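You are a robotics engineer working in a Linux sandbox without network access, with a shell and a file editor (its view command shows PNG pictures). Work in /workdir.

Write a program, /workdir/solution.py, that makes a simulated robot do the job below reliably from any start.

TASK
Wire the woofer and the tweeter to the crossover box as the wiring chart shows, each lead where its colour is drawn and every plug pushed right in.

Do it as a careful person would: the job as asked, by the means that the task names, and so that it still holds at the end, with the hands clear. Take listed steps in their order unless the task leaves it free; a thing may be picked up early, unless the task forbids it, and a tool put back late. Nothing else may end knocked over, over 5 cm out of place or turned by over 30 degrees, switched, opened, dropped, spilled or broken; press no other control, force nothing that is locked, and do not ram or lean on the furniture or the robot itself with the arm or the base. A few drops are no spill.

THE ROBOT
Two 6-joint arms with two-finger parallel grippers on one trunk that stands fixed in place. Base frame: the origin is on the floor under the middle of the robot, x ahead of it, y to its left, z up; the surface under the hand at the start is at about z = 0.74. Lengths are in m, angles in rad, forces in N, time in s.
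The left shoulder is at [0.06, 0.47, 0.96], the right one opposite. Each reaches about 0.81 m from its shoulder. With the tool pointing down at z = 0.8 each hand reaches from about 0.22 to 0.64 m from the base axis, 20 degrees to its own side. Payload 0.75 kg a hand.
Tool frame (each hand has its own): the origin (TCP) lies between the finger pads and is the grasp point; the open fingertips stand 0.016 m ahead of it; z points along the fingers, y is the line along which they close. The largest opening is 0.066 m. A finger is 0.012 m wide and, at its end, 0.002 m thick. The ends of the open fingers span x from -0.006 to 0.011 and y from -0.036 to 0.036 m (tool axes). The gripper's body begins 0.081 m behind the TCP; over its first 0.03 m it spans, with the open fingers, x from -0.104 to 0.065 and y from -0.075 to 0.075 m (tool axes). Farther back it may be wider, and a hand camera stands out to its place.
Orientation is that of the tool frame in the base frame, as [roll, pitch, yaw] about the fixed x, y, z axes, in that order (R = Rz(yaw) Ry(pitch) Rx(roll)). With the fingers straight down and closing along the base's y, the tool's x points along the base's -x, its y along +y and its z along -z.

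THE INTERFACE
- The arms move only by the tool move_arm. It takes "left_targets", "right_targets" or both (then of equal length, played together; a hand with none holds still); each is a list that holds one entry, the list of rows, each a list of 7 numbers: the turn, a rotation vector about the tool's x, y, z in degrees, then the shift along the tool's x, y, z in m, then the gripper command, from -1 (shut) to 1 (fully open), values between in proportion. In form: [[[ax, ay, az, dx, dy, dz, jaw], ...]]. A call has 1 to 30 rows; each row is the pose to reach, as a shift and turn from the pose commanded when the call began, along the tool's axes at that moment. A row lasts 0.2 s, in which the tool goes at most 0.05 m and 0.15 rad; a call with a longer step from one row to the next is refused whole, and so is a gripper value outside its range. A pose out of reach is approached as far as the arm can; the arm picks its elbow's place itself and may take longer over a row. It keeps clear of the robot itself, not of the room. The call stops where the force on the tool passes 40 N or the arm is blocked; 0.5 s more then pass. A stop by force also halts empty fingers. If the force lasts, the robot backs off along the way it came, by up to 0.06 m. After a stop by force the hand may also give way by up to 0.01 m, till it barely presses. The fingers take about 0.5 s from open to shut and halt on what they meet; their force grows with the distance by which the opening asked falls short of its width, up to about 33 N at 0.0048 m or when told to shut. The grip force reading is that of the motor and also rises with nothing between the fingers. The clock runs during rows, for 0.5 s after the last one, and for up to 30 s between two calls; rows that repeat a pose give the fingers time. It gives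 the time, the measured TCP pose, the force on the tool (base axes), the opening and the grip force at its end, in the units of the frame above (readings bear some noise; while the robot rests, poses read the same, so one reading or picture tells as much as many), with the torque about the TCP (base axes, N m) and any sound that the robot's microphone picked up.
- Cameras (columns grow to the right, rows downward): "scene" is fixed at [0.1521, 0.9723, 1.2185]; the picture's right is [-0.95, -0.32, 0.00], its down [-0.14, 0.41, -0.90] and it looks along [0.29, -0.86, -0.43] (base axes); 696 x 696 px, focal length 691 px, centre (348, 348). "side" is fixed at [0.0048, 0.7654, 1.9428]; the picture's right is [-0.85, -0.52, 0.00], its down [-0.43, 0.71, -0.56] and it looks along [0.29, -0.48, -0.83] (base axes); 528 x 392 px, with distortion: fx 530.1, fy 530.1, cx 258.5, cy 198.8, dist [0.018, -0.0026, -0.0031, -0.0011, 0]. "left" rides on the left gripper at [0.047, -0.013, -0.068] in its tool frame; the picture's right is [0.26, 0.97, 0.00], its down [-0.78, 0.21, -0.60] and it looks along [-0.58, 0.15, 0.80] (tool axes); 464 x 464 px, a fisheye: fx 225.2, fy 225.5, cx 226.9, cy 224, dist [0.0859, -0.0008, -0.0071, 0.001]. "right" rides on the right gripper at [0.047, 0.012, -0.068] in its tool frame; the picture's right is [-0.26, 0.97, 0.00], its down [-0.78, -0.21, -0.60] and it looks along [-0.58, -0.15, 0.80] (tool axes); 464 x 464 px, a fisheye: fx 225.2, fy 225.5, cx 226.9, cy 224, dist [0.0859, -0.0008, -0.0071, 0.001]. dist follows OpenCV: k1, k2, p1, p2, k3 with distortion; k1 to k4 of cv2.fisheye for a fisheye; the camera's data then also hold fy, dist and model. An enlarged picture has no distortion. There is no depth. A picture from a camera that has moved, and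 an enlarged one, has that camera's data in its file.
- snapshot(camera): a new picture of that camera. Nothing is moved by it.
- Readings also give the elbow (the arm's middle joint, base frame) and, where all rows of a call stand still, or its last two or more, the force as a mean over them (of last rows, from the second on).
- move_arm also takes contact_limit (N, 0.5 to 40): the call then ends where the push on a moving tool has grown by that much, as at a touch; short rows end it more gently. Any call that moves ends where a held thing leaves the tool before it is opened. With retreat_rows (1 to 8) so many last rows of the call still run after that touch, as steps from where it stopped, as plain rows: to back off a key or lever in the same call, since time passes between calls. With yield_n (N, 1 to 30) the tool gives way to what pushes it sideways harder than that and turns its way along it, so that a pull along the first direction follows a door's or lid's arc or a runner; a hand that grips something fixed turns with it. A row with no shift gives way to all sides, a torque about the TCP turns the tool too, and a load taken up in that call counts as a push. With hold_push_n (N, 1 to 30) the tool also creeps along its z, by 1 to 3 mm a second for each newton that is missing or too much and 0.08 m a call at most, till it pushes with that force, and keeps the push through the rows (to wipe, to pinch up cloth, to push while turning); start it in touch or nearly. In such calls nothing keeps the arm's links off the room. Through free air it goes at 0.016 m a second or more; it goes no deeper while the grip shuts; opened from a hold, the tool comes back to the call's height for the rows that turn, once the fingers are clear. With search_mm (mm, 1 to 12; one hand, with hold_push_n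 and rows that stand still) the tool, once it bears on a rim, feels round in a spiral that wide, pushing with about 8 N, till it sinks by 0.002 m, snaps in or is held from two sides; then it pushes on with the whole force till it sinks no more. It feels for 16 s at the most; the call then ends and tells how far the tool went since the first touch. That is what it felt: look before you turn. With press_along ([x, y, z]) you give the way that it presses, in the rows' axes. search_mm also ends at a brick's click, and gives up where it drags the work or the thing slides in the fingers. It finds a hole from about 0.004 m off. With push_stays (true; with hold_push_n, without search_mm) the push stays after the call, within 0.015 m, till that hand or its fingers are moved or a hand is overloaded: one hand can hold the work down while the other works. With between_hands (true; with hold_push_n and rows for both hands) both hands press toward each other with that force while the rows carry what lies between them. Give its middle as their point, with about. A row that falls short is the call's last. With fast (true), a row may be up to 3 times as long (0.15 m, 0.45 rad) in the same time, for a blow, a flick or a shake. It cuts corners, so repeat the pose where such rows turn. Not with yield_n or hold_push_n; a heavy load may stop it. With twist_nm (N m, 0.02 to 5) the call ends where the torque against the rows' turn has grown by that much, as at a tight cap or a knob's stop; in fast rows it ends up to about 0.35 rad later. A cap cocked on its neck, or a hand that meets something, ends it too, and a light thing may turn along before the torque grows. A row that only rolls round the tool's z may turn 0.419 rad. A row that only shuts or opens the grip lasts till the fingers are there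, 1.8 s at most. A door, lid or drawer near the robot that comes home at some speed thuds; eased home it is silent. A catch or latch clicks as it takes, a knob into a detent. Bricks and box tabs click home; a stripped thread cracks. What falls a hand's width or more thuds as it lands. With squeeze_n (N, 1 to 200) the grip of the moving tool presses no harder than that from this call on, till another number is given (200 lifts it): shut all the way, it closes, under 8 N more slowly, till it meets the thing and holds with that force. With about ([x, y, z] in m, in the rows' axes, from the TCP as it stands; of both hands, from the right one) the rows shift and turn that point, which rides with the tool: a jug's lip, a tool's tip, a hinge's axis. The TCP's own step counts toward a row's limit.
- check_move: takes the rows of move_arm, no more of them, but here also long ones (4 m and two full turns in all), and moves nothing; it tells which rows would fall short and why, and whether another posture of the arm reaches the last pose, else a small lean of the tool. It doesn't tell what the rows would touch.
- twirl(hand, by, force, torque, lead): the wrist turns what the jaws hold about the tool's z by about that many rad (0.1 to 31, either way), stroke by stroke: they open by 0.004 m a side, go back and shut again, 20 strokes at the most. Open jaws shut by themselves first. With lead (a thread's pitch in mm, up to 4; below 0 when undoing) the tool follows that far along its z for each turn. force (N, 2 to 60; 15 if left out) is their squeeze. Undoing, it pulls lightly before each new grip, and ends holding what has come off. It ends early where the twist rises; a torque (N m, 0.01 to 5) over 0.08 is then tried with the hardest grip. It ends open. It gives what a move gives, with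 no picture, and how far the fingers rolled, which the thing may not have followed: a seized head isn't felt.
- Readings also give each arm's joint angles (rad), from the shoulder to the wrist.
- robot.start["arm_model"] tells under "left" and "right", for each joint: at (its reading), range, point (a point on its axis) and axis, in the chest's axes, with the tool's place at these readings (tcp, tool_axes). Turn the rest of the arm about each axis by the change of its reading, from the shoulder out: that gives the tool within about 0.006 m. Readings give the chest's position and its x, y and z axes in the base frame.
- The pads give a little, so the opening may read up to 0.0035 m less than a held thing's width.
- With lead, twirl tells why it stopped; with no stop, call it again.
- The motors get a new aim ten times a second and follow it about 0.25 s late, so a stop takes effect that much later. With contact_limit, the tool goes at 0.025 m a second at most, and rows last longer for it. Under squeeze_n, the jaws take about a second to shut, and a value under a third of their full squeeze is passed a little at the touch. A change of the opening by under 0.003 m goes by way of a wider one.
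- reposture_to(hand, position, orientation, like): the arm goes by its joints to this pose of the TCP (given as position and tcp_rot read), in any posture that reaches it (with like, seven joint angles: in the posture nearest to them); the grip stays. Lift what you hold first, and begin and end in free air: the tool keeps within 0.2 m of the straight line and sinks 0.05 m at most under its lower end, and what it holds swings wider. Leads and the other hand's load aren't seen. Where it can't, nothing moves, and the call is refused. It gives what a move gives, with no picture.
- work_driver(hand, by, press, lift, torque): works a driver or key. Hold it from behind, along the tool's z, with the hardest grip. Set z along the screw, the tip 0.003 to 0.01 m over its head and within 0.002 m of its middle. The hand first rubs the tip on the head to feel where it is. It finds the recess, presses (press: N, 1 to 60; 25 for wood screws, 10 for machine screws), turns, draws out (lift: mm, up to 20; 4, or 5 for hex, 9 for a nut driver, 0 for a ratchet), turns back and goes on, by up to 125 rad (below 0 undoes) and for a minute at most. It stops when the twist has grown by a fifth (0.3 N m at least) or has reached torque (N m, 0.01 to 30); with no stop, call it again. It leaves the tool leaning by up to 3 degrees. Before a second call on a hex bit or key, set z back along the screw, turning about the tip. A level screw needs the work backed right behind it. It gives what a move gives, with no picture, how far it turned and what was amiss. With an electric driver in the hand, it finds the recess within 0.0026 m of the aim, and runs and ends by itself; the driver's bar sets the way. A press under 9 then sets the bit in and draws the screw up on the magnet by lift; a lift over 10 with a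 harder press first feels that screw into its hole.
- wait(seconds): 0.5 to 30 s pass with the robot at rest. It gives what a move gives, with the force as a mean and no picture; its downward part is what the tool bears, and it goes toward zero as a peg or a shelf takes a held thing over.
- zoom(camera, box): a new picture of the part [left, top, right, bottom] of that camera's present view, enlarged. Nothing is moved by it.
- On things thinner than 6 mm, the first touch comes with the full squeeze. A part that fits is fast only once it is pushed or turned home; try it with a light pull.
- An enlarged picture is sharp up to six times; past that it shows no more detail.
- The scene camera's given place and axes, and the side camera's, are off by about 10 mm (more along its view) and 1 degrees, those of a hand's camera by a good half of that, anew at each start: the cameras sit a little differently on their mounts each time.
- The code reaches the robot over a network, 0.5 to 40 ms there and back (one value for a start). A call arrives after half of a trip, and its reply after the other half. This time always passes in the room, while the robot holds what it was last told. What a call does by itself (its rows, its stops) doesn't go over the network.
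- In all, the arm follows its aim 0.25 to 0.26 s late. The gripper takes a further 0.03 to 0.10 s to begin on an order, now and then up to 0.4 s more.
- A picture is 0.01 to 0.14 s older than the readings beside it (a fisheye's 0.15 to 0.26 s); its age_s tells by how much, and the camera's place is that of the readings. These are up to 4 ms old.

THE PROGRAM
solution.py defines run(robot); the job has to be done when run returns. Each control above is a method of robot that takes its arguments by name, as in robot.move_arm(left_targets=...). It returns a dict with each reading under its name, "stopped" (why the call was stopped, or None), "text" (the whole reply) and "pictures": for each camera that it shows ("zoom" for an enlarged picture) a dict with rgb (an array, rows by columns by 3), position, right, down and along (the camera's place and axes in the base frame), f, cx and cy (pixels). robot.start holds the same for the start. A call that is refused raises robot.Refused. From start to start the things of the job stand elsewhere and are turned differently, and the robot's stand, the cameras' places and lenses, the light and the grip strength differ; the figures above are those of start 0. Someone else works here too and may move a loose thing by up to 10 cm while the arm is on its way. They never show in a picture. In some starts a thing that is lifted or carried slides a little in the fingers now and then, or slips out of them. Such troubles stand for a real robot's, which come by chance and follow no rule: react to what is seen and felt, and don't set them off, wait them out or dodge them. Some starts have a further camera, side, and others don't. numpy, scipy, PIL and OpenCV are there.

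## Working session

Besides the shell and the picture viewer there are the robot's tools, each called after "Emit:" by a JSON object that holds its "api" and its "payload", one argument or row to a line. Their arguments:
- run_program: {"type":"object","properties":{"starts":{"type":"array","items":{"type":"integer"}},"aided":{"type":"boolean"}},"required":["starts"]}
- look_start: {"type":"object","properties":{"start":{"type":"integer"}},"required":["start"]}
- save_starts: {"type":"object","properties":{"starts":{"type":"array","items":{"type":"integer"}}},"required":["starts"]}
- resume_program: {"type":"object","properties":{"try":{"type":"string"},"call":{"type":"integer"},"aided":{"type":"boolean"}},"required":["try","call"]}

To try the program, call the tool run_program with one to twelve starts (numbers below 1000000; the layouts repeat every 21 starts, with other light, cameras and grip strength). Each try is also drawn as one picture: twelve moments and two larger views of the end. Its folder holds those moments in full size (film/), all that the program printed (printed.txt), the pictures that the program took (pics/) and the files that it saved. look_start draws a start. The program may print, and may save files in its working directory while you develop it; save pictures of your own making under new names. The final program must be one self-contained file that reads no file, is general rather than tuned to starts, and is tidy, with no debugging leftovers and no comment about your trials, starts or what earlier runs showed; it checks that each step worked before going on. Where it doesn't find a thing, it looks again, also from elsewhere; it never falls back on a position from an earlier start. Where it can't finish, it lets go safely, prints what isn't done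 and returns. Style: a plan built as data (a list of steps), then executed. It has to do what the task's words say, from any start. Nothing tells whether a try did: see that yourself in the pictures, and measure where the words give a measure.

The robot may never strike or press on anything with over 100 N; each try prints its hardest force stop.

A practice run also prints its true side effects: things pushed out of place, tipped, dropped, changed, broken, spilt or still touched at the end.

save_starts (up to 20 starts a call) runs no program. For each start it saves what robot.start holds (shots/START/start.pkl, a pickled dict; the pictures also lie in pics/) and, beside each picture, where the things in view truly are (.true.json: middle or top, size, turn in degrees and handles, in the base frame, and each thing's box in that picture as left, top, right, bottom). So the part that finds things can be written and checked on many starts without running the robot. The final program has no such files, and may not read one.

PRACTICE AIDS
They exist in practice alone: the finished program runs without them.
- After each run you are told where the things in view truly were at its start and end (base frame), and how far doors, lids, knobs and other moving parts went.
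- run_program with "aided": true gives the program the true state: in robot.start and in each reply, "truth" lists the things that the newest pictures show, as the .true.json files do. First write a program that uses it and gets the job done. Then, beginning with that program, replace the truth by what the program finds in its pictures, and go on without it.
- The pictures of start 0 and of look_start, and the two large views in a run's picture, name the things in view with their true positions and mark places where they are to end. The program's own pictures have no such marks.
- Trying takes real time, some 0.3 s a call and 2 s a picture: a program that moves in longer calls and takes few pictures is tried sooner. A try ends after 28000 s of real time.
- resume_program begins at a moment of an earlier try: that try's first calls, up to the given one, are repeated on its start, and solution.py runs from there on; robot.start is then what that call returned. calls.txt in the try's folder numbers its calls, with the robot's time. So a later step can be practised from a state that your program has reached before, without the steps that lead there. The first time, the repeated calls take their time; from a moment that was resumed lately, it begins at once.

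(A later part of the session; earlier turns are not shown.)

View /workdir/tmp/m.jpg

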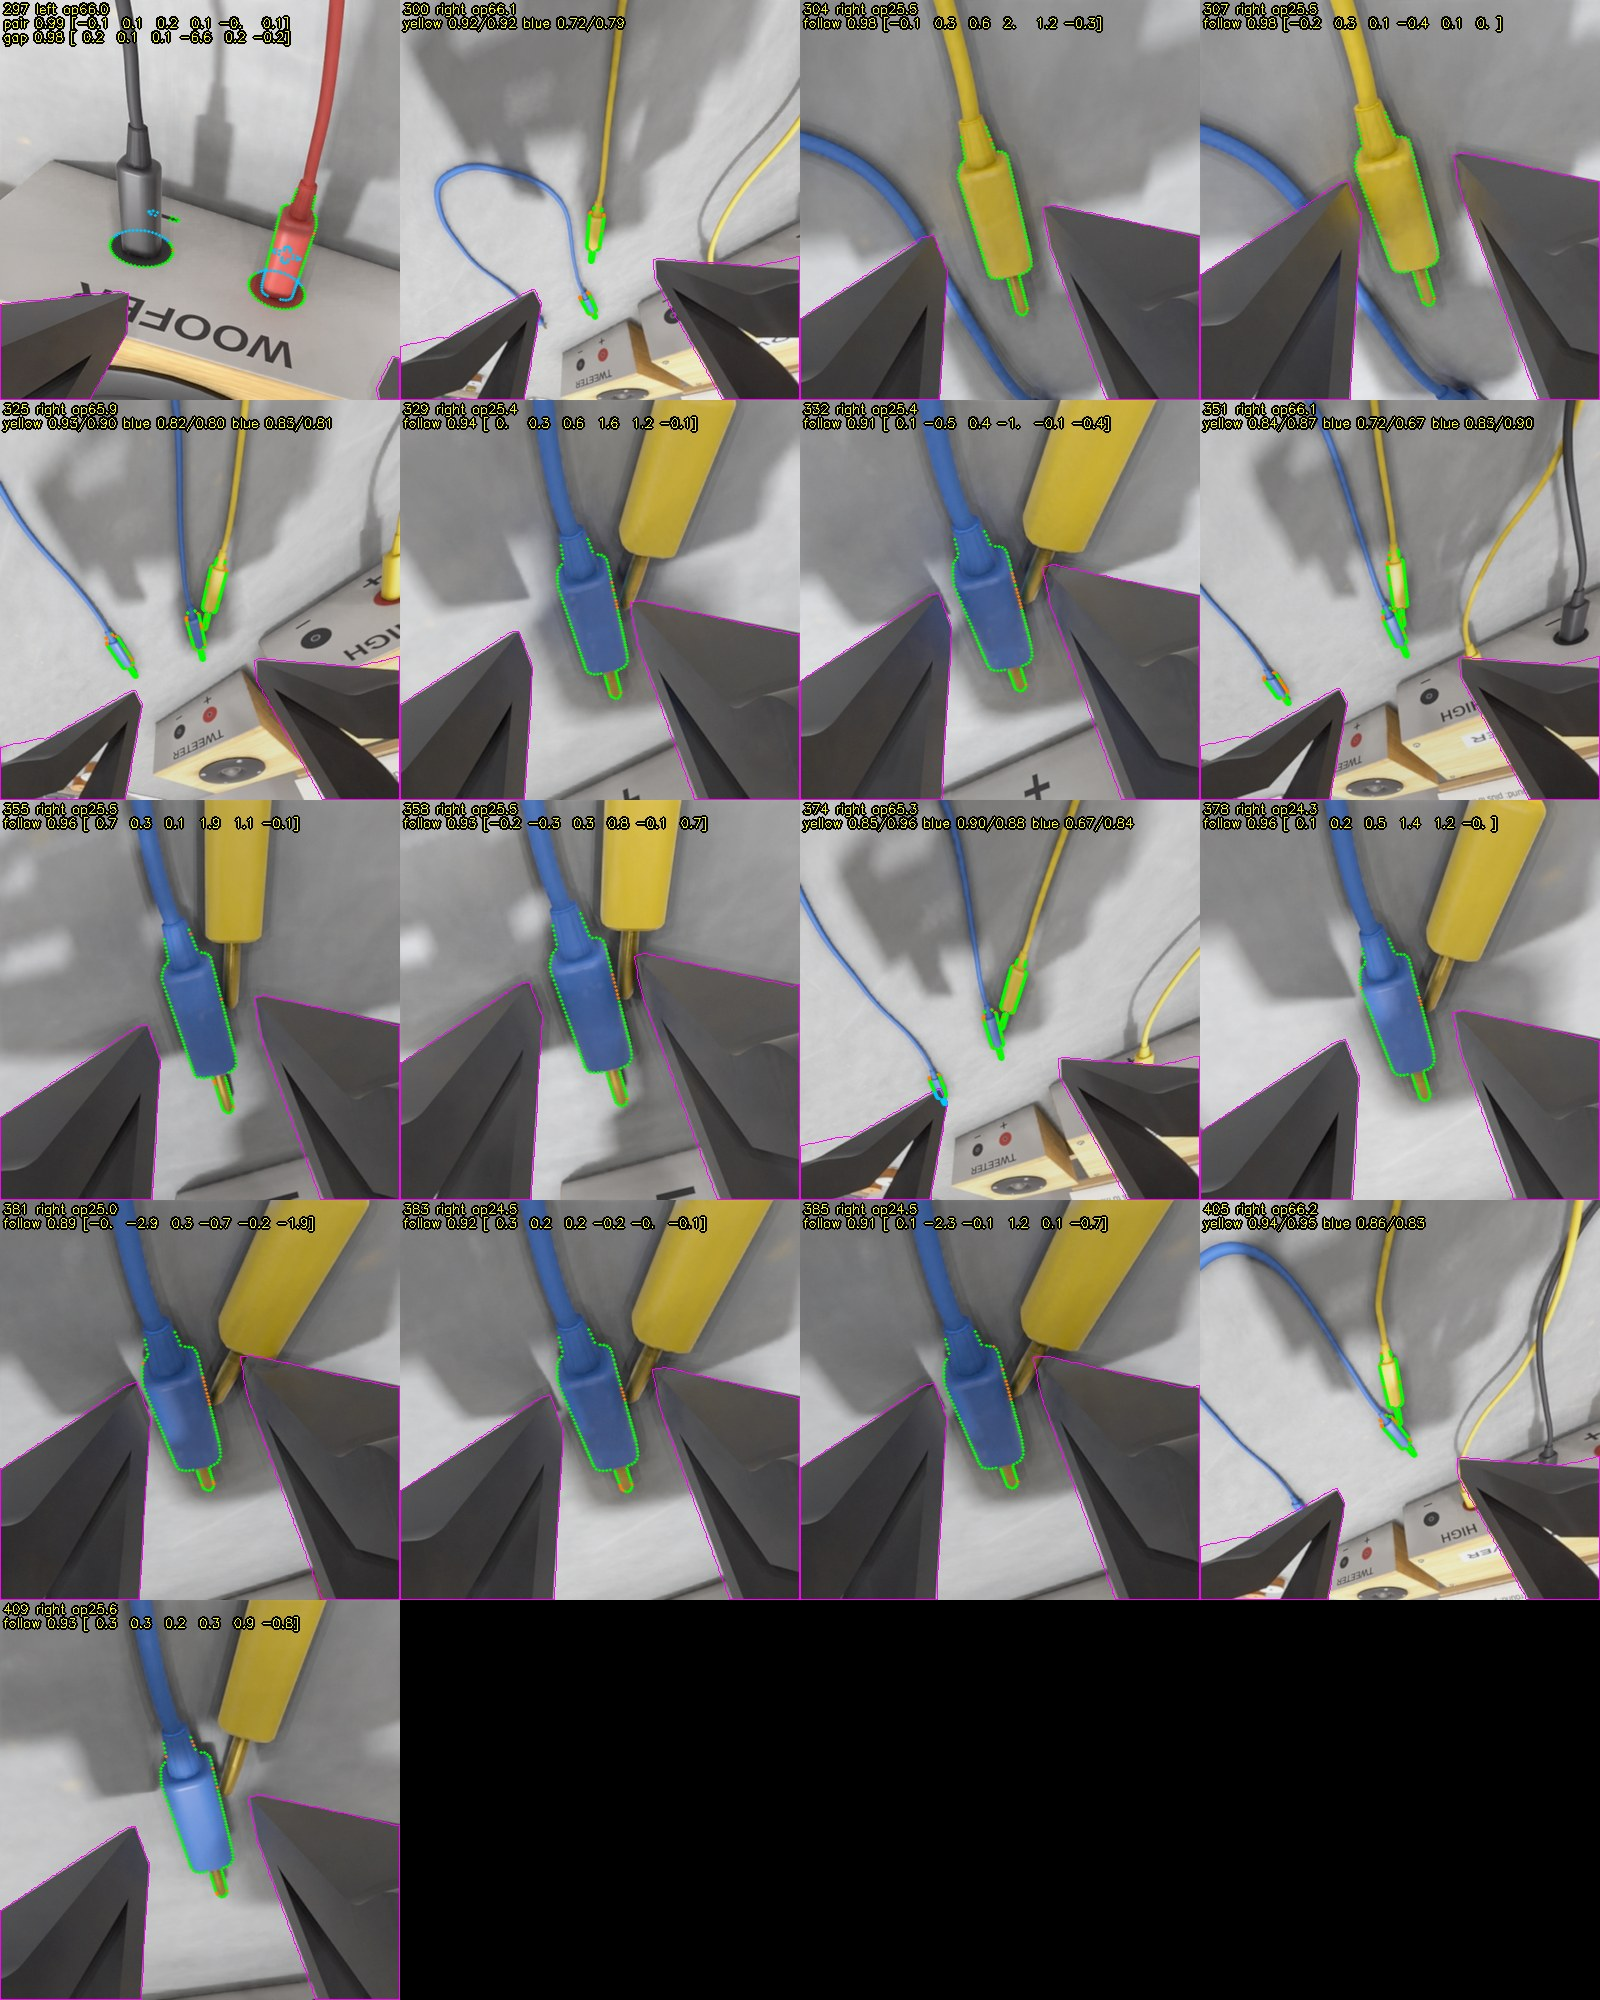

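```bash
cd /workdir/dev; cat tools.py; cat t99.py; cat s_state.py | head -30; grep -n "HALF_WIDTH\s*=\|^PIN\|^FRONT\|^TIP\|PLUG_SOLIDS =" -A1 a_vision.py
```

```text
import sys, pickle, json, glob, os
sys.path.insert(0,'/workdir/dev')
from PIL import Image
import numpy as np, cv2
np.set_printoptions(linewidth=200,suppress=True,precision=2)
def loadpic(path):
    p=json.load(open(path+'.json')); p['rgb']=np.array(Image.open(path+'.png').convert('RGB')); return p
def given(p):
    T=np.eye(4); u,_,v=np.linalg.svd(np.array([p['right'],p['down'],p['along']],float).T); T[:3,:3]=u@v; T[:3,3]=p['position']; return T
def montage(ims,cols,size=464,out='/workdir/tmp/m.jpg'):
    o=[]
    for im in ims:
        im=np.clip(im,0,255).astype(np.uint8)
        if im.ndim==2: im=np.dstack([im]*3)
        h,w=im.shape[:2]; k=size/max(h,w)
        im=cv2.resize(im,(int(w*k),int(h*k)),interpolation=cv2.INTER_AREA if k<1 else cv2.INTER_CUBIC)
        c=np.zeros((size,size,3),np.uint8); c[:im.shape[0],:im.shape[1]]=im; o.append(c)
    while len(o)%cols: o.append(np.zeros_like(o[0]))
    Image.fromarray(np.vstack([np.hstack(o[i:i+cols]) for i in range(0,len(o),cols)])).save(out,quality=88)
def draw(view,fits=(),hidden=None,text='',gamma=0.8,k=1):
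    im=(255*np.clip(view.rgb/255,0,1)**gamma).astype(np.uint8).copy()
    if k!=1: im=cv2.resize(im,None,fx=k,fy=k,interpolation=cv2.INTER_CUBIC)
    if hidden is not None:
        cv2.drawContours(im,[(c*k).astype(np.int32) for c in cv2.findContours((hidden>.5).astype(np.uint8),cv2.RETR_LIST,cv2.CHAIN_APPROX_NONE)[0]],-1,(255,0,255),1)
    for f in fits:
        q=view.project(f.points@f.pose[:3,:3].T+f.pose[:3,3])*k
        for p,g,s in zip(q,f.good,f.seen):
            if np.all(np.abs(p)<5000): cv2.circle(im,(int((p[0]-.5)*16),int((p[1]-.5)*16)),14,(0,255,0) if g else (255,128,0) if s else (0,200,255),-1,cv2.LINE_AA,4)
    for i,t in enumerate(text.split('\n')): cv2.putText(im,t,(3,13+14*i),0,0.42,(0,0,0),3); cv2.putText(im,t,(3,13+14*i),0,0.42,(255,255,0),1)
    return im
def loadlog(run):
    L=pickle.load(open(f'/workdir/runs/{run}/log.pkl','rb'))
    return L
def pic_of(e):
    p=dict(e['pic']); p['rgb']=cv2.imdecode(p['rgb'],1); return p
def ns(*parts):
    import types
    m=types.ModuleType('ns_'+str(len(sys.modules))); sys.modules[m.__name__]=m; g=m.__dict__; g['note']=lambda *a,**k:None
    for p in parts: exec(compile(open('/workdir/dev/'+p).read(),p,'exec'),g)
    return {k:v for k,v in g.items() if k[:2]!='__'}
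def plot(series,xl,yl,title='',size=300,lines=False):
    im=np.full((size,size,3),255,np.uint8)
    f=lambda x,y:(int((x-xl[0])/(xl[1]-xl[0])*size),int(size-(y-yl[0])/(yl[1]-yl[0])*size))
    cv2.line(im,f(0,yl[0]),f(0,yl[1]),(180,)*3); cv2.line(im,f(xl[0],0),f(xl[1],0),(180,)*3); cv2.rectangle(im,(0,0),(size-1,size-1),(0,0,0))
    cols=[(255,0,0),(0,0,255),(0,160,0),(200,120,0),(160,0,160),(0,160,160)]
    for k,(X,Y) in enumerate(series):
        P=[f(np.clip(x,*xl),np.clip(y,*yl)) for x,y in zip(X,Y)]
        for p in P: cv2.circle(im,p,2,cols[k%6],-1)
        if lines: cv2.polylines(im,[np.array(P)],False,cols[k%6])
    cv2.putText(im,title,(3,12),0,.4,(0,0,0)); return im
from tools import *
globals().update(ns('a_vision.py','b_arm.py','c_bench.py'))
old=ns('a_vision.py','b_arm.py','old/048/c_bench.py')
out=pickle.load(open('/workdir/tmp/layouts.pkl','rb'))
chart=('red','black','red','black','yellow','blue','blue','yellow')
RGB=dict(red=(255,0,0),black=(0,0,0),yellow=(210,170,0),blue=(0,80,255))
def state(entry):
    run,pairs,loose=entry
    goals=[pairs[i//2]@pose((0,SOCKET_SIDE*(1-2*(i%2)),0))@SEATED for i in range(8)]
    lies=[sorted((p for _,p in loose[chart[i]]),key=lambda T:-T[1,3])[int(i!=chart.index(chart[i]))] for i in range(8)]
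    return lies,goals
if __name__=='__main__':
  ims=[]
  for k in sorted(out):
    lies,goals=state(out[k][0])
    lines={c:lead_line(*[lies[i] for i in range(8) if chart[i]==c]) for c in COLOURS}
    d=[np.linalg.norm(lines[a][:,None]-lines[b][None],axis=2).min()*1000 for a,b in(('red','black'),('black','yellow'),('yellow','blue'))]
    o0=[''.join(map(str,old['wiring_order'](chart,*state(e)))) for e in out[k]]; o1=[''.join(map(str,wiring_order(chart,*state(e)))) for e in out[k]]
    print(k,np.round(d),sorted(set(o0)),sorted(set(o1)) if o0!=o1 else '')
    im=np.full((180,400,3),255,np.uint8); y0=(goals[3][1,3]+goals[4][1,3])/2; x0=goals[3][0,3]
    f=lambda P:np.int32(np.c_[200-(P[:,1]-y0)*450,20-(P[:,0]-x0)*450])
    for c in lines: cv2.polylines(im,[f(lines[c][:-12])],False,RGB[c],1,cv2.LINE_AA)
    for i in range(8):
        cv2.circle(im,tuple(f(goals[i][None,:2,3])[0].tolist()),4,RGB[chart[i]],-1); cv2.putText(im,str(i),tuple((f(lies[i][None,:2,3])[0]-(4,3)).tolist()),0,.4,RGB[chart[i]])
    cv2.putText(im,f'{k}: {o0[0]} {o1[0]}',(3,172),0,.45,(0,120,0)); cv2.rectangle(im,(0,0),(399,179),(128,)*3); ims.append(im)
  while len(ims)%4: ims.append(np.zeros_like(im))
  Image.fromarray(np.vstack([np.hstack(ims[i:i+4]) for i in range(0,len(ims),4)])).save('/workdir/tmp/m.jpg',quality=90)

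import pickle, base64
STATE = pickle.loads(base64.b64decode("gASV+SgAAAAAAAB9lCiMBXN0YXJ0lH2UKIwHc3RvcHBlZJROjAR0ZXh0lFjDAgAAdDogMC4wCmxlZnRfcG9zaXRpb246IFswLjQyNTQsIDAuMzc2NiwgMS4wNjQ5XQpsZWZ0X3RjcF9yb3Q6IFszLjE0LCAtMC4wMSwgMy4xNF0KbGVmdF93cmlzdF9mb3JjZTogWzAuMywgMC4wLCAwLjddCmxlZnRfdG9ycXVlOiBbLTAuMDIsIC0wLjA0LCAwLjAxXQpsZWZ0X2dyaXBfd2lkdGg6IDAuMDY2MQpsZWZ0X2Zpbmdlcl9mb3JjZTogMC4xCmxlZnRfam9pbnQgYW5nbGVzOiBbMC4yNSwgMC4wNjgsIDAuMCwgMS40NzEsIDAuMCwgMS42MTQsIDAuMjQ4XQpsZWZ0X2VsYm93OiBbMC4xMzgsIDAuNDQ5NCwgMS4yNTU4XQpyaWdodF9wb3NpdGlvbjogWzAuMzUzMSwgLTAuMDIwMiwgMC45ODQ3XQpyaWdodF90Y3Bfcm90OiBbLTMuMTI4LCAtMC4wMDksIC0zLjE0XQpyaWdodF93cmlzdF9mb3JjZTogWzAuOCwgMC42LCAxLjFdCnJpZ2h0X3RvcnF1ZTogWy0wLjAxLCAwLjAsIDAuMF0KcmlnaHRfZ3JpcF93aWR0aDogMC4wNjYKcmlnaHRfZmluZ2VyX2ZvcmNlOiAwLjAKcmlnaHRfam9pbnQgYW5nbGVzOiBbMC45OTMsIDAuNzE5LCAwLjAsIDAuNzI0LCAwLjAwMiwgMS43MTQsIDAuOTldCnJpZ2h0X2VsYm93OiBbMC4xOTQyLCAtMC4yNzA4LCAxLjE0NjZdCmNoZXN0IHBvc2l0aW9uOiBbMC4wLCAtMC4wMDAxLCAwLjk2MDFdCmNoZXN0IGF4ZXM6IFtbMS4wLCAwLjAwMDQsIDAuMF0sIFstMC4wMDA0LCAxLjAsIDAuMF0sIFswLjAsIDAuMCwgMS4wXV2UjAF0lEcAAAAAAAAAAIwNbGVmdF9wb3NpdGlvbpRdlChHP9s5wOvt+kRHP9gaNuLrHENHP/EJ1JUYKplljAxsZWZ0X3RjcF9yb3SUXZQoR0AJHrhR64UfR7+EeuFHrhR7R0AJHrhR64UfZYwQbGVmdF93cmlzdF9mb3JjZZRdlChHP9MzMzMzMzNHAAAAAAAAAABHP+ZmZmZmZmZljAtsZWZ0X3RvcnF1ZZRdlChHv5R64UeuFHtHv6R64UeuFHtHP4R64UeuFHtljA9sZWZ0X2dyaXBfd2lkdGiURz+w6+36Q/5djBFsZWZ0X2Zpbmdlcl9mb3JjZZRHP7mZmZmZmZqMEWxlZnRfam9pbnQgYW5nbGVzlF2UKEc/0AAAAAAAAEc/sWhysCDEnEcAAAAAAAAAAEc/94k3S8an8EcAAAAAAAAAAEc/+dLxqfvnbUc/z752yLQ5WGWMCmxlZnRfZWxib3eUXZQoRz/BqfvnbItERz/cwvg3tKI0Rz/0F8G9pRGdZYwOcmlnaHRfcG9zaXRpb26UXZQoRz/WmTC+De0pR7+Ur08NhE0BRz/vgqmTC+DfZYwNcmlnaHRfdGNwX3JvdJRdlChHwAkGJN0vGqBHv4Jul41P3ztHwAkeuFHrhR9ljBFyaWdodF93cmlzdF9mb3JjZZRdlChHP+mZmZmZmZpHP+MzMzMzMzNHP/GZmZmZmZpljAxyaWdodF90b3JxdWWUXZQoR7+EeuFHrhR7RwAAAAAAAAAARwAAAAAAAAAAZYwQcmlnaHRfZ3JpcF93aWR0aJRHP7DlYEGJN0yMEnJpZ2h0X2Zpbmdlcl9mb3JjZZRHAAAAAAAAAACMEnJpZ2h0X2pvaW50IGFuZ2xlc5RdlChHP+/Gp++dsi1HP+cCDEm6XjVHAAAAAAAAAABHP+crAgxJul5HP2BiTdLxqfxHP/tsi0OVgQZHP++uFHrhR65ljAtyaWdodF9lbGJvd5RdlChHP8jbi6xxDLNHv9FUyYXwb2lHP/JYeT3Zf2NljA5jaGVzdCBwb3NpdGlvbpRdlChHAAAAAAAAAABHvxo24uscQy1HP+65I6Kcd5pljApjaGVzdCBheGVzlF2UKF2UKEc/8AAAAAAAAEc/Ojbi6xxDLUcAAAAAAAAAAGVdlChHvzo24uscQy1HP/AAAAAAAABHAAAAAAAAAABlXZQoRwAAAAAAAAAARwAAAAAAAAAARz/wAAAAAAAAZWWMCWFybV9tb2RlbJR9lCiMBGxlZnSUfZQojAJhdJRdlChHP9AHX2/SH/NHP7FtCRfWtltHAAAAAAAAAABHP/eJyhi9Zid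HP0bwBo24usdHP/nTRYzSCvpHP8/EsJ6Y3NtljAVyYW5nZZRdlChdlChHwAhvRJEpiJBHQAhvRJEpiJBlXZQoR7/9CtA9mpVCRz/zjDTBqKxcZV2UKEcAAAAAAAAAAEcAAAAAAAAAAGVdlChHP6HfuTibUgBHQAjagElme19lXZQoR8AIb0SRKYiQR0AIb0SRKYiQZV2UKEe//VJUYKpkw0dAAZfG+9Jz1mVdlChHwAhvRJEpiJBHQAhvRJEpiJBlZYwFcG9pbnSUXZQoXZQoRz+uuFHrhR64Rz/eFHrhR64UR7+ok3S8an76ZV2UKEc/rrhR64UeuEc/3hR64UeuFEcAAAAAAAAAAGVdlChHP664UeuFHrhHP94UeuFHrhRHAAAAAAAAAABlXZQoRz/Bkwvg3tKJRz/c0BOpKjBVRz/S5jH4oJAuZV2UKEc/1S8an752yUc/2aURnOB190c/001qFh5PdmVdlChHP9thE0BOpKlHP9gOvt+kP+ZHP9OANG3F1jllXZQoRz/bTWoWHk92Rz/YEgW8AaNuRz/JmZmZmZmaZWWMBGF4aXOUXZQoXZQoRwAAAAAAAAAARwAAAAAAAAAAR7/wAAAAAAAAZV2UKEc/z7fpD/lyR0c/7wBo24uscUcAAAAAAAAAAGVdlChHAAAAAAAAAABHAAAAAAAAAABHAAAAAAAAAABlXZQoRz/Pt+kP+XJHRz/vAGjbi6xxRwAAAAAAAAAAZV2UKEe/7vxQSBbwB0c/z7SiM5wOv0e/oCDEm6XjVGVdlChHP8+36Q/5ckdHP+8AaNuLrHFHv0o24uscQy1lXZQoRz+Hwb2lEZzgR79iBbwBo24vRz/v/y5I6KceZWWMBnNsaWRlc5RdlCiJiYmJiYmJZYwDdGNwlF2UKEc/2z0HyEtdzEc/2BVMmF8G90c/uuFHrhR64WWMCXRvb2xfYXhlc5RdlChdlChHv+//Lkjopx5HP1iTdLxqfvpHP4YeT3Zf2K5lXZQoRz9Yk3S8an76Rz/wAAAAAAAARz9iBbwBo24vZV2UKEe/hh5Pdl/Yrkc/YgW8AaNuL0e/7/8uSOinHmVldYwFcmlnaHSUfZQoaC5dlChHP+/DIikfs/pHP+cEGJN0vGpHAAAAAAAAAABHP+czSCvovBdHP1bwBo24usdHP/tsLORkmQdHP++tq59Vmz1laDBdlChdlChHwAhvRJEpiJBHQAhvRJEpiJBlXZQoR7/9CtA9mpVCRz/zjDTBqKxcZV2UKEcAAAAAAAAAAEcAAAAAAAAAAGVdlChHP6HfuTibUgBHQAjagElme19lXZQoR8AIb0SRKYiQR0AIb0SRKYiQZV2UKEe//VJUYKpkw0dAAZfG+9Jz1mVdlChHwAhvRJEpiJBHQAhvRJEpiJBlZWg5XZQoXZQoRz+uuFHrhR64R7/eFHrhR64UR7+ooJAt4A0bZV2UKEc/rrhR64UeuEe/3hR64UeuFEcAAAAAAAAAAGVdlChHP664UeuFHrhHv94UeuFHrhRHAAAAAAAAAABlXZQoRz/Io9cKPXCkR7/RFocrAgxKRz/H2/SH/LkkZV2UKEc/00OVgQYk3Ue/uc4HX2/SIEc/yxj8UEgW8GVdlChHP9a7mMfigkFHv5If8uSOinJHP8y13MY/FBJlXZQoRz/WqZML4N7TR7+TjvNNahYeRz++l41P3ztkZWVoQl2UKF2UKEcAAAAAAAAAAEcAAAAAAAAAAEc/8AAAAAAAAGVdlChHv+rL+xW1c+tHP+F9v0h/y5JHAAAAAAAAAABlXZQoRwAAAAAAAAAARwAAAAAAAAAARwAAAAAAAAAAZV2UKEe/6sv7FbVz60c/4X2/SH/LkkcAAAAAAAAAAGVdlChHP+FZs9B8hLZHP+qVGCqZML5HP8AkC3gDRtxlXZQoR7/qzMzMzMzNRz/hfBvaURnORz9W8AaNuLrHZV2UKEe/hRgqmTC+Dke/iwiaAnUlRke/7/8uSOinHmVlaEtdlCiJiYmJiYmJZWhNXZQoRz/WmtQsPJ7tR7+U47zTWoWIRz+ZML4N7SiNZWhPXZQoXZQoR7/wAAAAAAAAR79fIS13MY/FRz+DdLxqfvnbZV2UKEe/YGJN0vGp/Ec/7/8uSOinHke/iwiaAnUlRmVdlChHv4N0vGp++dtHv4sImgJ1JUZHv+//Lkjopx5lZXV1dYwEbGVuc5R9lCiMBGxlZnSUfZQojAhwb3NpdGlvbpSMFm51bXB5Ll9jb3JlLm11bHRpYXJyYXmUjAxfcmVjb25zdHJ1Y3SUk5SMBW51bXB5lIwHbmRhcnJheZSTlEsAhZRDAWKUh5RSlChLAUsDhZRofYwFZHR5cGWUk5SMAmY4lImIh5RSlChLA4wBPJROTk5K///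//0r/////SwB0lGKJQxgyVTAqqRPQP4SezarP1aY/tFn1udqK7z+UdJRijAVyaWdodJRofGh/SwCFlGiBh5RSlChLAUsDhZRoiYlDGIqw4emVssy/tMh2vp8a7z/XNO84RUeyv5R0lGKMBGRvd26UaHxof0sAhZRogYeUUpQoSwFLA4WUaImJQxhkXdxGA3jjP40o7Q2+MMk/C0YldQKa6D+UdJRijAVhbG9uZ5RofGh/SwCFlGiBh5RSlChLAUsDhZRoiYlDGM07TtGRXOg/xyk6kst/wD/aG3xhMlXkv5R0lGKMAWaUR0BsJmZmZmZmjAJjeJRHQGxczMzMzM2MAmN5lEdAbAAAAAAAAIwCZnmUR0BsMAAAAAAAjARkaXN0lGh8aH9LAIWUaIGHlFKUKEsBSwSFlGiJiUMgWvW52or9tT8tQxzr4jZKv4Za07zjFH2//Knx0k1iUD+UdJRijAVtb2RlbJSMB2Zpc2hleWWUjAVhZ2Vfc5RHP8vGp++dsi11jAVyaWdodJR9lCiMCHBvc2l0aW9ulGh8aH9LAIWUaIGHlFKUKEsBSwOFlGiJiUMY4JwRpb3Bzz9BguLHmLumvxsv3SQGge8/lHSUYowFcmlnaHSUaHxof0sAhZRogYeUUpQoSwFLA4WUaImJQxj5D+m3rwPPP9iBc0aU9u4/xm00gLdAsj+UdJRijARkb3dulGh8aH9LAIWUaIGHlFKUKEsBSwOFlGiJiUMYdQKaCBue5D+neccpOpLLv+zAOSNKe+c/lHSUYowFYWxvbmeUaHxof0sAhZRogYeUUpQoSwFLA4WUaImJQxi8lpAPejbnPztwzojS3sC/5q4l5IOe5b+UdJRiaKNHQGwmZmZmZmaMAmN4lEdAbFzMzMzMzYwCY3mUR0BsAAAAAAAAjAJmeZRHQGwwAAAAAACMBGRpc3SUaHxof0sAhZRogYeUUpQoSwFLBIWUaImJQyBa9bnaiv21Py1DHOviNkq/hlrTvOMUfb/8qfHSTWJQP5R0lGKMBW1vZGVslIwHZmlzaGV5ZZSMBWFnZV9zlEc/xcKPXCj1w3V1jARhcm1zlH2UKGh3fZQojAVtb3VudJRofGh/SwCFlGiBh5RSlChLAUsESwSGlGiJiUOA9S5mrisK0D9T8Zg3YMzov7wgoxMWkeK/VDyySE5WqD8zTis4jfruP37zu1+Cm8k/oLDpi5ZSwz/VPifndHqKv42ZIMXaxU2/D9trDVIv47+dN4XrgJzpPyIIlQwZHbC/AAAAAAAAAAAAAAAAAAAAAAAAAAAAAAAAAAAAAAAA8D+UdJRijAdvZmZzZXRzlGh8aH9LAIWUaIGHlFKUKEsBSwaFlGiJiUMwz7u6JJzdhL/CFCFMz7lQv8J9F2enu2M/gpTRyBEIoT8LheXp6FSXP9L+oGdVTDm/lHSUYowHY29tbWFuZJRofGh/SwCFlGiBh5RSlChLAUsESwSGlGiJiUOARMvAQWTH7r+pg/3YueaaPxiysAsrbtE/wA1Jz44G3T9TPdrtx42ZP6+PUrsq/e8/pHjji9L8gL+FdEQ76EfFPy/PAfgxcNG/+eLnH5dcU78fn7SGCcruv2SEPeowzek/AAAAAAAAAAAAAAAAAAAAAAAAAAAAAAAAAAAAAAAA8D+UdJRijAdoZWFkaW5nlGh8aH9LAIWUaIGHlFKUKEsBSwaFlGiJiUMwAAAAAAAA8D8AAAAAAADwPwAAAAAAAPA/AAAAAAAA8L8AAAAAAADwvwAAAAAAAPA/lHSUYowIZnJpY3Rpb26UaHxof0sAhZRogYeUUpQoSwFLBoWUaImJQzAW1VlleDJlP/yp8dJNYpA/Vj6a6aHYej+Wq08gLMhjP5W3MHSMWmk/yqaoxenMZD+UdJRijANzYWeUaHxof0sAhZRogYeUUpQoSwFLBoWUaImJQzAsYJjNXT9Tv3i/GF0Q44S/oPqfaJEWPD8GaXTk8a6NP8Ba7SZWiwC/8uNPgB29gr+UdJRijAVyZXBseZR9lCiMB3N0b3BwZWSUTowEdGV4dJRYSQMAAHQ6IDEwOS4zCmxlZnRfcG9zaXRpb246IFswLjQ1NzQsIDAuMTY2LCAwLjgxMTRdCmxlZnRfdGNwX3JvdDogWy0zLjE0LCAwLjI5LCAzLjExN10KbGVmdF93cmlzdF9mb3JjZTogWzAuOCwgLTEuNSwgMS41XQpsZWZ0X21lYW4gZm9yY2U6IFsxLjQ1LCAtMC45OCwgMS43Ml0KbGVmdF90b3JxdWU6IFswLjEsIDAuMDgsIDAuMDRdCmxlZnRfZ3JpcF93aWR0aDogMC4wMTEyCmxlZnRfZmluZ2VyX2ZvcmNlOiAzMy41CmxlZnRfam9pbnQgYW5nbGVzOiBbMC4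3MjYsIDAuNTc0LCAwLjAsIDEuNjI3LCAtMC4yNzgsIDAuNzM3LCAwLjg4OF0KbGVmdF9lbGJvdzogWzAuMjE4NywgMC4zMzEsIDEuMTc5MV0KcmlnaHRfcG9zaXRpb246IFswLjMyNSwgLTAuNDM3MSwgMC45NzI2XQpyaWdodF90Y3Bfcm90OiBbMy4xLCAwLjE5OSwgMy4xMjldCnJpZ2h0X3dyaXN0X2ZvcmNlOiBbMC44LCAxLjAsIC0xLjFdCnJpZ2h0X21lYW4gZm9yY2U6IFsxLjk1LCAtMC4wNywgLTAuNzNdCnJpZ2h0X3RvcnF1ZTogWy0wLjAxLCAwLjAsIDAuMF0KcmlnaHRfZ3JpcF93aWR0aDogMC4wNjYKcmlnaHRfZmluZ2VyX2ZvcmNlOiAwLjEKcmlnaHRfam9pbnQgYW5nbGVzOiBbMC4xMTIsIC0wLjM4OSwgMC4wLCAyLjI3MSwgMC4wMTksIDEuMDU4LCAwLjExXQpyaWdodF9lbGJvdzogWzAuMDAxMywgLTAuNDc1NSwgMS4yNTg3XQpsZWZ0IGpvaW50cyBhbGxvdyBhIHR1cm4gYWJvdXQgdGhlIHRvb2wncyB6IG9mOiBbMy44NCwgLTIuMDk0XQpjaGVzdCBwb3NpdGlvbjogWzAuMCwgLTAuMDAwMSwgMC45NjAxXQpjaGVzdCBheGVzOiBbWzEuMCwgMC4wLCAwLjBdLCBbMC4wLCAxLjAsIDAuMF0sIFswLjAsIDAuMCwgMS4wXV2UaAZHQFtTMzMzMzOMDWxlZnRfcG9zaXRpb26UXZQoRz/dRgqmTC+DRz/FP3ztkWhzRz/p9v0h/y5JZYwMbGVmdF90Y3Bfcm90lF2UKEfACR64UeuFH0c/0o9cKPXCj0dACO+dsi0OVmWMEGxlZnRfd3Jpc3RfZm9yY2WUXZQoRz/pmZmZmZmaR7/4AAAAAAAARz/4AAAAAAAAZYwPbGVmdF9tZWFuIGZvcmNllF2UKEc/9zMzMzMzM0e/71wo9cKPXEc/+4UeuFHrhWWMC2xlZnRfdG9ycXVllF2UKEc/uZmZmZmZmkc/tHrhR64Ue0c/pHrhR64Ue2WMD2xlZnRfZ3JpcF93aWR0aJRHP4bwBo24useMEWxlZnRfZmluZ2VyX2ZvcmNllEdAQMAAAAAAAIwRbGVmdF9qb2ludCBhbmdsZXOUXZQoRz/nO2RaHKwIRz/iXjU/fO2RRwAAAAAAAAAARz/6CDEm6XjVR7/RysCDEm6YRz/nlYEGJN0vRz/san752yLRZYwKbGVmdF9lbGJvd5RdlChHP8v+XJHRTjxHP9UvGp++dslHP/Ldl/YrauhljA5yaWdodF9wb3NpdGlvbpRdlChHP9TMzMzMzM1Hv9v5ckdFOO9HP+8figkC3gFljA1yaWdodF90Y3Bfcm90lF2UKEdACMzMzMzMzUc/yXjU/fO2RkdACQgxJul41WWMEXJpZ2h0X3dyaXN0X2ZvcmNllF2UKEc/6ZmZmZmZmkc/8AAAAAAAAEe/8ZmZmZmZmmWMEHJpZ2h0X21lYW4gZm9yY2WUXZQoRz//MzMzMzMzR7+x64UeuFHsR7/nXCj1wo9cZYwMcmlnaHRfdG9ycXVllF2UKEe/hHrhR64Ue0cAAAAAAAAAAEcAAAAAAAAAAGWMEHJpZ2h0X2dyaXBfd2lkdGiURz+w5WBBiTdMjBJyaWdodF9maW5nZXJfZm9yY2WURz+5mZmZmZmajBJyaWdodF9qb2ludCBhbmdsZXOUXZQoRz+8rAgxJul5R7/Y5WBBiTdMRwAAAAAAAAAAR0ACKwIMSbpeRz+TdLxqfvnbRz/w7ZFocrAhRz+8KPXCj1wpZYwLcmlnaHRfZWxib3eUXZQoRz9VTJhfBvaUR7/ebpeNT987Rz/0I6Kcd5prZYwubGVmdCBqb2ludHMgYWxsb3cgYSB0dXJuIGFib3V0IHRoZSB0b29sJ3MgeiBvZpRdlChHQA64UeuFHrhHwADAgxJul41ljA5jaGVzdCBwb3NpdGlvbpRdlChHAAAAAAAAAABHvxo24uscQy1HP+65I6Kcd5pljApjaGVzdCBheGVzlF2UKF2UKEc/8AAAAAAAAEcAAAAAAAAAAEcAAAAAAAAAAGVdlChHAAAAAAAAAABHP/AAAAAAAABHAAAAAAAAAABlXZQoRwAAAAAAAAAARwAAAAAAAAAARz/wAAAAAAAAZWV1dWixfZQoaN9ofGh/SwCFlGiBh5RSlChLAUsESwSGlGiJiUOARNYyhVSX0L/VbPsNAeLovxPIJYTBVOK/NY2yzWUArD8DsptA8ufuP+iHKCIawcq/oXRvrt6gw79Acq8ZWy6OP1EUJNSVM0C/B+0OUPz54r9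HlvIxH8TpP4zCsZYcOrK/AAAAAAAAAAAAAAAAAAAAAAAAAAAAAAAAAAAAAAAA8D+UdJRiaOZofGh/SwCFlGiBh5RSlChLAUsGhZRoiYlDMCbcyukHJIk/JFCiZ8jkU7+SSQU4g7FjP98NmSC1C6e/iUcQTW/tlj9UzCdV7oOaP5R0lGJo7Wh8aH9LAIWUaIGHlFKUKEsBSwRLBIaUaImJQ4CteXogCFPvv5LBzCAXL2Q/lRQ3xJApyj8iqndubt7UP50MEbesvHk/NQV+S4H+7z/x+kz4N3mSP7Aw8MOB/9u/tuwmAuMmyr8lntL6CGaTPzSALvixUe+/EtmGfk457z8AAAAAAAAAAAAAAAAAAAAAAAAAAAAAAAAAAAAAAADwP5R0lGJo9Gh8aH9LAIWUaIGHlFKUKEsBSwaFlGiJiUMwAAAAAAAA8L8AAAAAAADwvwAAAAAAAPC/AAAAAAAA8D8AAAAAAADwPwAAAAAAAPC/lHSUYmj7aHxof0sAhZRogYeUUpQoSwFLBoWUaImJQzB7FK5H4XpkP/yp8dJNYpA/OrTIdr6fej/8qfHSTWJgP/p+arx0k2g//Knx0k1iYD+UdJRiagIBAABofGh/SwCFlGiBh5RSlChLAUsGhZRoiYlDMIdKGkY+gJE/sLiQaIE6fD/jYLpuTUqCv4KWKtTt2p+/g72Eqdelej+MbOt6YKyaP5R0lGJqCQEAAH2UKIwHc3RvcHBlZJROjAR0ZXh0lFhXAwAAdDogODguNQpsZWZ0X3Bvc2l0aW9uOiBbMC4zMjY1LCAwLjQ0MTYsIDAuOTc0N10KbGVmdF90Y3Bfcm90OiBbMy4xMTUsIDAuMjEzLCAzLjExN10KbGVmdF93cmlzdF9mb3JjZTogWzAuOCwgLTAuMywgLTAuOV0KbGVmdF9tZWFuIGZvcmNlOiBbMS4wOSwgLTAuMzUsIC0wLjY2XQpsZWZ0X3RvcnF1ZTogWzAuMCwgLTAuMDIsIC0wLjAxXQpsZWZ0X2dyaXBfd2lkdGg6IDAuMDY2MQpsZWZ0X2Zpbmdlcl9mb3JjZTogMC4xCmxlZnRfam9pbnQgYW5nbGVzOiBbMC4xNDMsIC0wLjM5MSwgMC4wLCAyLjI2NywgLTAuMDU5LCAxLjA1OSwgMC4xNDVdCmxlZnRfZWxib3c6IFswLjAwMTksIDAuNDc5LCAxLjI2MzddCnJpZ2h0X3Bvc2l0aW9uOiBbMC4zMjM1LCAtMC40MzY2LCAwLjk2ODddCnJpZ2h0X3RjcF9yb3Q6IFszLjEwMSwgMC4xODgsIDMuMTMxXQpyaWdodF93cmlzdF9mb3JjZTogWzAuMywgMS4wLCAtMy43XQpyaWdodF9tZWFuIGZvcmNlOiBbMC4yNywgMC4zNywgLTMuMDddCnJpZ2h0X3RvcnF1ZTogWy0wLjAxLCAtMC4xNSwgLTAuMDRdCnJpZ2h0X2dyaXBfd2lkdGg6IDAuMDY2CnJpZ2h0X2Zpbmdlcl9mb3JjZTogMC4yCnJpZ2h0X2pvaW50IGFuZ2xlczogWzAuMTE1LCAtMC4zODIsIDAuMCwgMi4yNzgsIDAuMDE3LCAxLjA1NiwgMC4xMTJdCnJpZ2h0X2VsYm93OiBbMC4wMDI0LCAtMC40NzY4LCAxLjI1ODJdCnJpZ2h0IGpvaW50cyBhbGxvdyBhIHR1cm4gYWJvdXQgdGhlIHRvb2wncyB6IG9mOiBbMi45NjcsIC0zLjE0Ml0KY2hlc3QgcG9zaXRpb246IFswLjAsIC0wLjAwMDEsIDAuOTYwMV0KY2hlc3QgYXhlczogW1sxLjAsIDAuMCwgMC4wXSwgWzAuMCwgMS4wLCAwLjBdLCBbMC4wLCAwLjAsIDEuMF1dlGgGR0BWIAAAAAAAjA1sZWZ0X3Bvc2l0aW9ulF2UKEc/1OVgQYk3TEc/3EMspXp4bEc/7zC+De0ojWWMDGxlZnRfdGNwX3JvdJRdlChHQAjrhR64UexHP8tDlYEGJN1HQAjvnbItDlZljBBsZWZ0X3dyaXN0X2ZvcmNllF2UKEc/6ZmZmZmZmke/0zMzMzMzM0e/7MzMzMzMzWWMD2xlZnRfbWVhbiBmb3JjZZRdlChHP/Fwo9cKPXFHv9ZmZmZmZmZHv+UeuFHrhR9ljAtsZWZ0X3RvcnF1ZZRdlChHAAAAAAAAAABHv5R64UeuFHtHv4R64UeuFHtljA9sZWZ0X2dyaXBfd2lkdGiURz+w6+36Q/5djBFsZWZ0X2Zpbmdlcl9mb3JjZZRHP7mZmZmZmZqMEWxlZnRfam9pbnQgYW5nbGVzlF2UKEc/wk3S8an750e/2QYk3S8aoEcAAAAAAAAAAEdAAiLQ5WBBiUe/rjU/fO2RaEc/8PG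p++dsi0c/wo9cKPXCj2WMCmxlZnRfZWxib3eUXZQoRz9fIS13MY/FRz/ep++dsi0ORz/0OB19v0iAZYwOcmlnaHRfcG9zaXRpb26UXZQoRz/UtDlYEGJOR7/b8UEgW8AaRz/u/5ckdFOPZYwNcmlnaHRfdGNwX3JvdJRdlChHQAjO2RaHKwJHP8gQYk3S8apHQAkMSbpeNT9ljBFyaWdodF93cmlzdF9mb3JjZZRdlChHP9MzMzMzMzNHP/AAAAAAAABHwA2ZmZmZmZpljBByaWdodF9tZWFuIGZvcmNllF2UKEc/0UeuFHrhSEc/164UeuFHrkfACI9cKPXCj2WMDHJpZ2h0X3RvcnF1ZZRdlChHv4R64UeuFHtHv8MzMzMzMzNHv6R64UeuFHtljBByaWdodF9ncmlwX3dpZHRolEc/sOVgQYk3TIwScmlnaHRfZmluZ2VyX2ZvcmNllEc/yZmZmZmZmowScmlnaHRfam9pbnQgYW5nbGVzlF2UKEc/vXCj1wo9cUe/2HKwIMSbpkcAAAAAAAAAAEdAAjlYEGJN00c/kWhysCDEnEc/8OVgQYk3TEc/vKwIMSbpeWWMC3JpZ2h0X2VsYm93lF2UKEc/Y6kqMFUyYUe/3oPkJa7mMkc/9CGWUr08NmWML3JpZ2h0IGpvaW50cyBhbGxvdyBhIHR1cm4gYWJvdXQgdGhlIHRvb2wncyB6IG9mlF2UKEdAB7xqfvnbI0fACSLQ5WBBiWWMDmNoZXN0IHBvc2l0aW9ulF2UKEcAAAAAAAAAAEe/Gjbi6xxDLUc/7rkjopx3mmWMCmNoZXN0IGF4ZXOUXZQoXZQoRz/wAAAAAAAARwAAAAAAAAAARwAAAAAAAAAAZV2UKEcAAAAAAAAAAEc/8AAAAAAAAEcAAAAAAAAAAGVdlChHAAAAAAAAAABHAAAAAAAAAABHP/AAAAAAAABlZXV1dYwFcGFpcnOUXZQoaHxof0sAhZRogYeUUpQoSwFLBEsEhpRoiYlDgMfMQ5/V7u8/qPjJ9VeQsL8AAAAAAAAAAGBQiUlre+A/qPjJ9VeQsD/HzEOf1e7vPwAAAAAAAAAAXlGXR88t1z8AAAAAAAAAAAAAAAAAAAAAAAAAAAAA8D8hsHJoke3oPwAAAAAAAAAAAAAAAAAAAAAAAAAAAAAAAAAAAAAAAPA/lHSUYmh8aH9LAIWUaIGHlFKUKEsBSwRLBIaUaImJQ4Aq02OG9v/vP/Jdov8NoGi/AAAAAAAAAABzyFSsj5TfP/Jdov8NoGg/KtNjhvb/7z8AAAAAAAAAAHcMWfqASMk/AAAAAAAAAAAAAAAAAAAAAAAAAAAAAPA/IbByaJHt6D8AAAAAAAAAAAAAAAAAAAAAAAAAAAAAAAAAAAAAAADwP5R0lGJofGh/SwCFlGiBh5RSlChLAUsESwSGlGiJiUOAkj6Hxef/7z9UKYrZWrBzvwAAAAAAAAAAs0ccNWSY3z9UKYrZWrBzP5I+h8Xn/+8/AAAAAAAAAACoJWDDbM6xPwAAAAAAAAAAAAAAAAAAAAAAAAAAAADwPyGwcmiR7eg/AAAAAAAAAAAAAAAAAAAAAAAAAAAAAAAAAAAAAAAA8D+UdJRiaHxof0sAhZRogYeUUpQoSwFLBEsEhpRoiYlDgMZgB+0s/+8/V4CPLFkOjb8AAAAAAAAAAH3ez7ackeA/V4CPLFkOjT/GYAftLP/vPwAAAAAAAAAAcSNzGKvgv78AAAAAAAAAAAAAAAAAAAAAAAAAAAAA8D8hsHJoke3oPwAAAAAAAAAAAAAAAAAAAAAAAAAAAAAAAAAAAAAAAPA/lHSUYmWMBGhlbGSUaHxof0sAhZRogYeUUpQoSwFLBEsEhpRoiYlDgNXnkf06++6/gJqffgQGcb/V87J6YgTQv8CvIccGSIa/Fp6WGbm3O78/MjDaFP/vPz7nNOvsp46/AABtIO1TzT5LJC238QTQP+rm2yaddo2/XTCxA1v67r+AJgaMqYyMPwAAAAAAAAAAAAAAAAAAAAAAAAAAAAAAAAAAAAAAAPA/lHSUYnUu"))


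def resumed(robot):
    start = dict(STATE["start"], pictures={s: dict(l, rgb=np.full((464, 464, 3), 99, np.uint8)) for s, l in STATE["lens"].items()})
    robot.start = start
    job = Job(robot)
    for arm in job.arms:
        state = dict(STATE["arms"][arm.side])
        arm.take(state.pop("reply"))
        arm.__dict__.update(state)
    job.pairs = STATE["pairs"]
    return job
339:PIN = 18 * MM
340:FRONT = 15 * MM
341:TIP = np.array([FRONT + PIN, 0, 0])
342:HALF_WIDTH = 6 * MM
343-GOLD = (-0.5, -0.5, 1)
--
355:PLUG_SOLIDS = [np.r_[ring(15, 5.3, 4), ring(14.3, 6, 4), ring(-14.3, 6, 4), ring(-15, 5.3, 4)],
356-               np.r_[ring(-15, 3.8), ring(-25, 2.7)],
```

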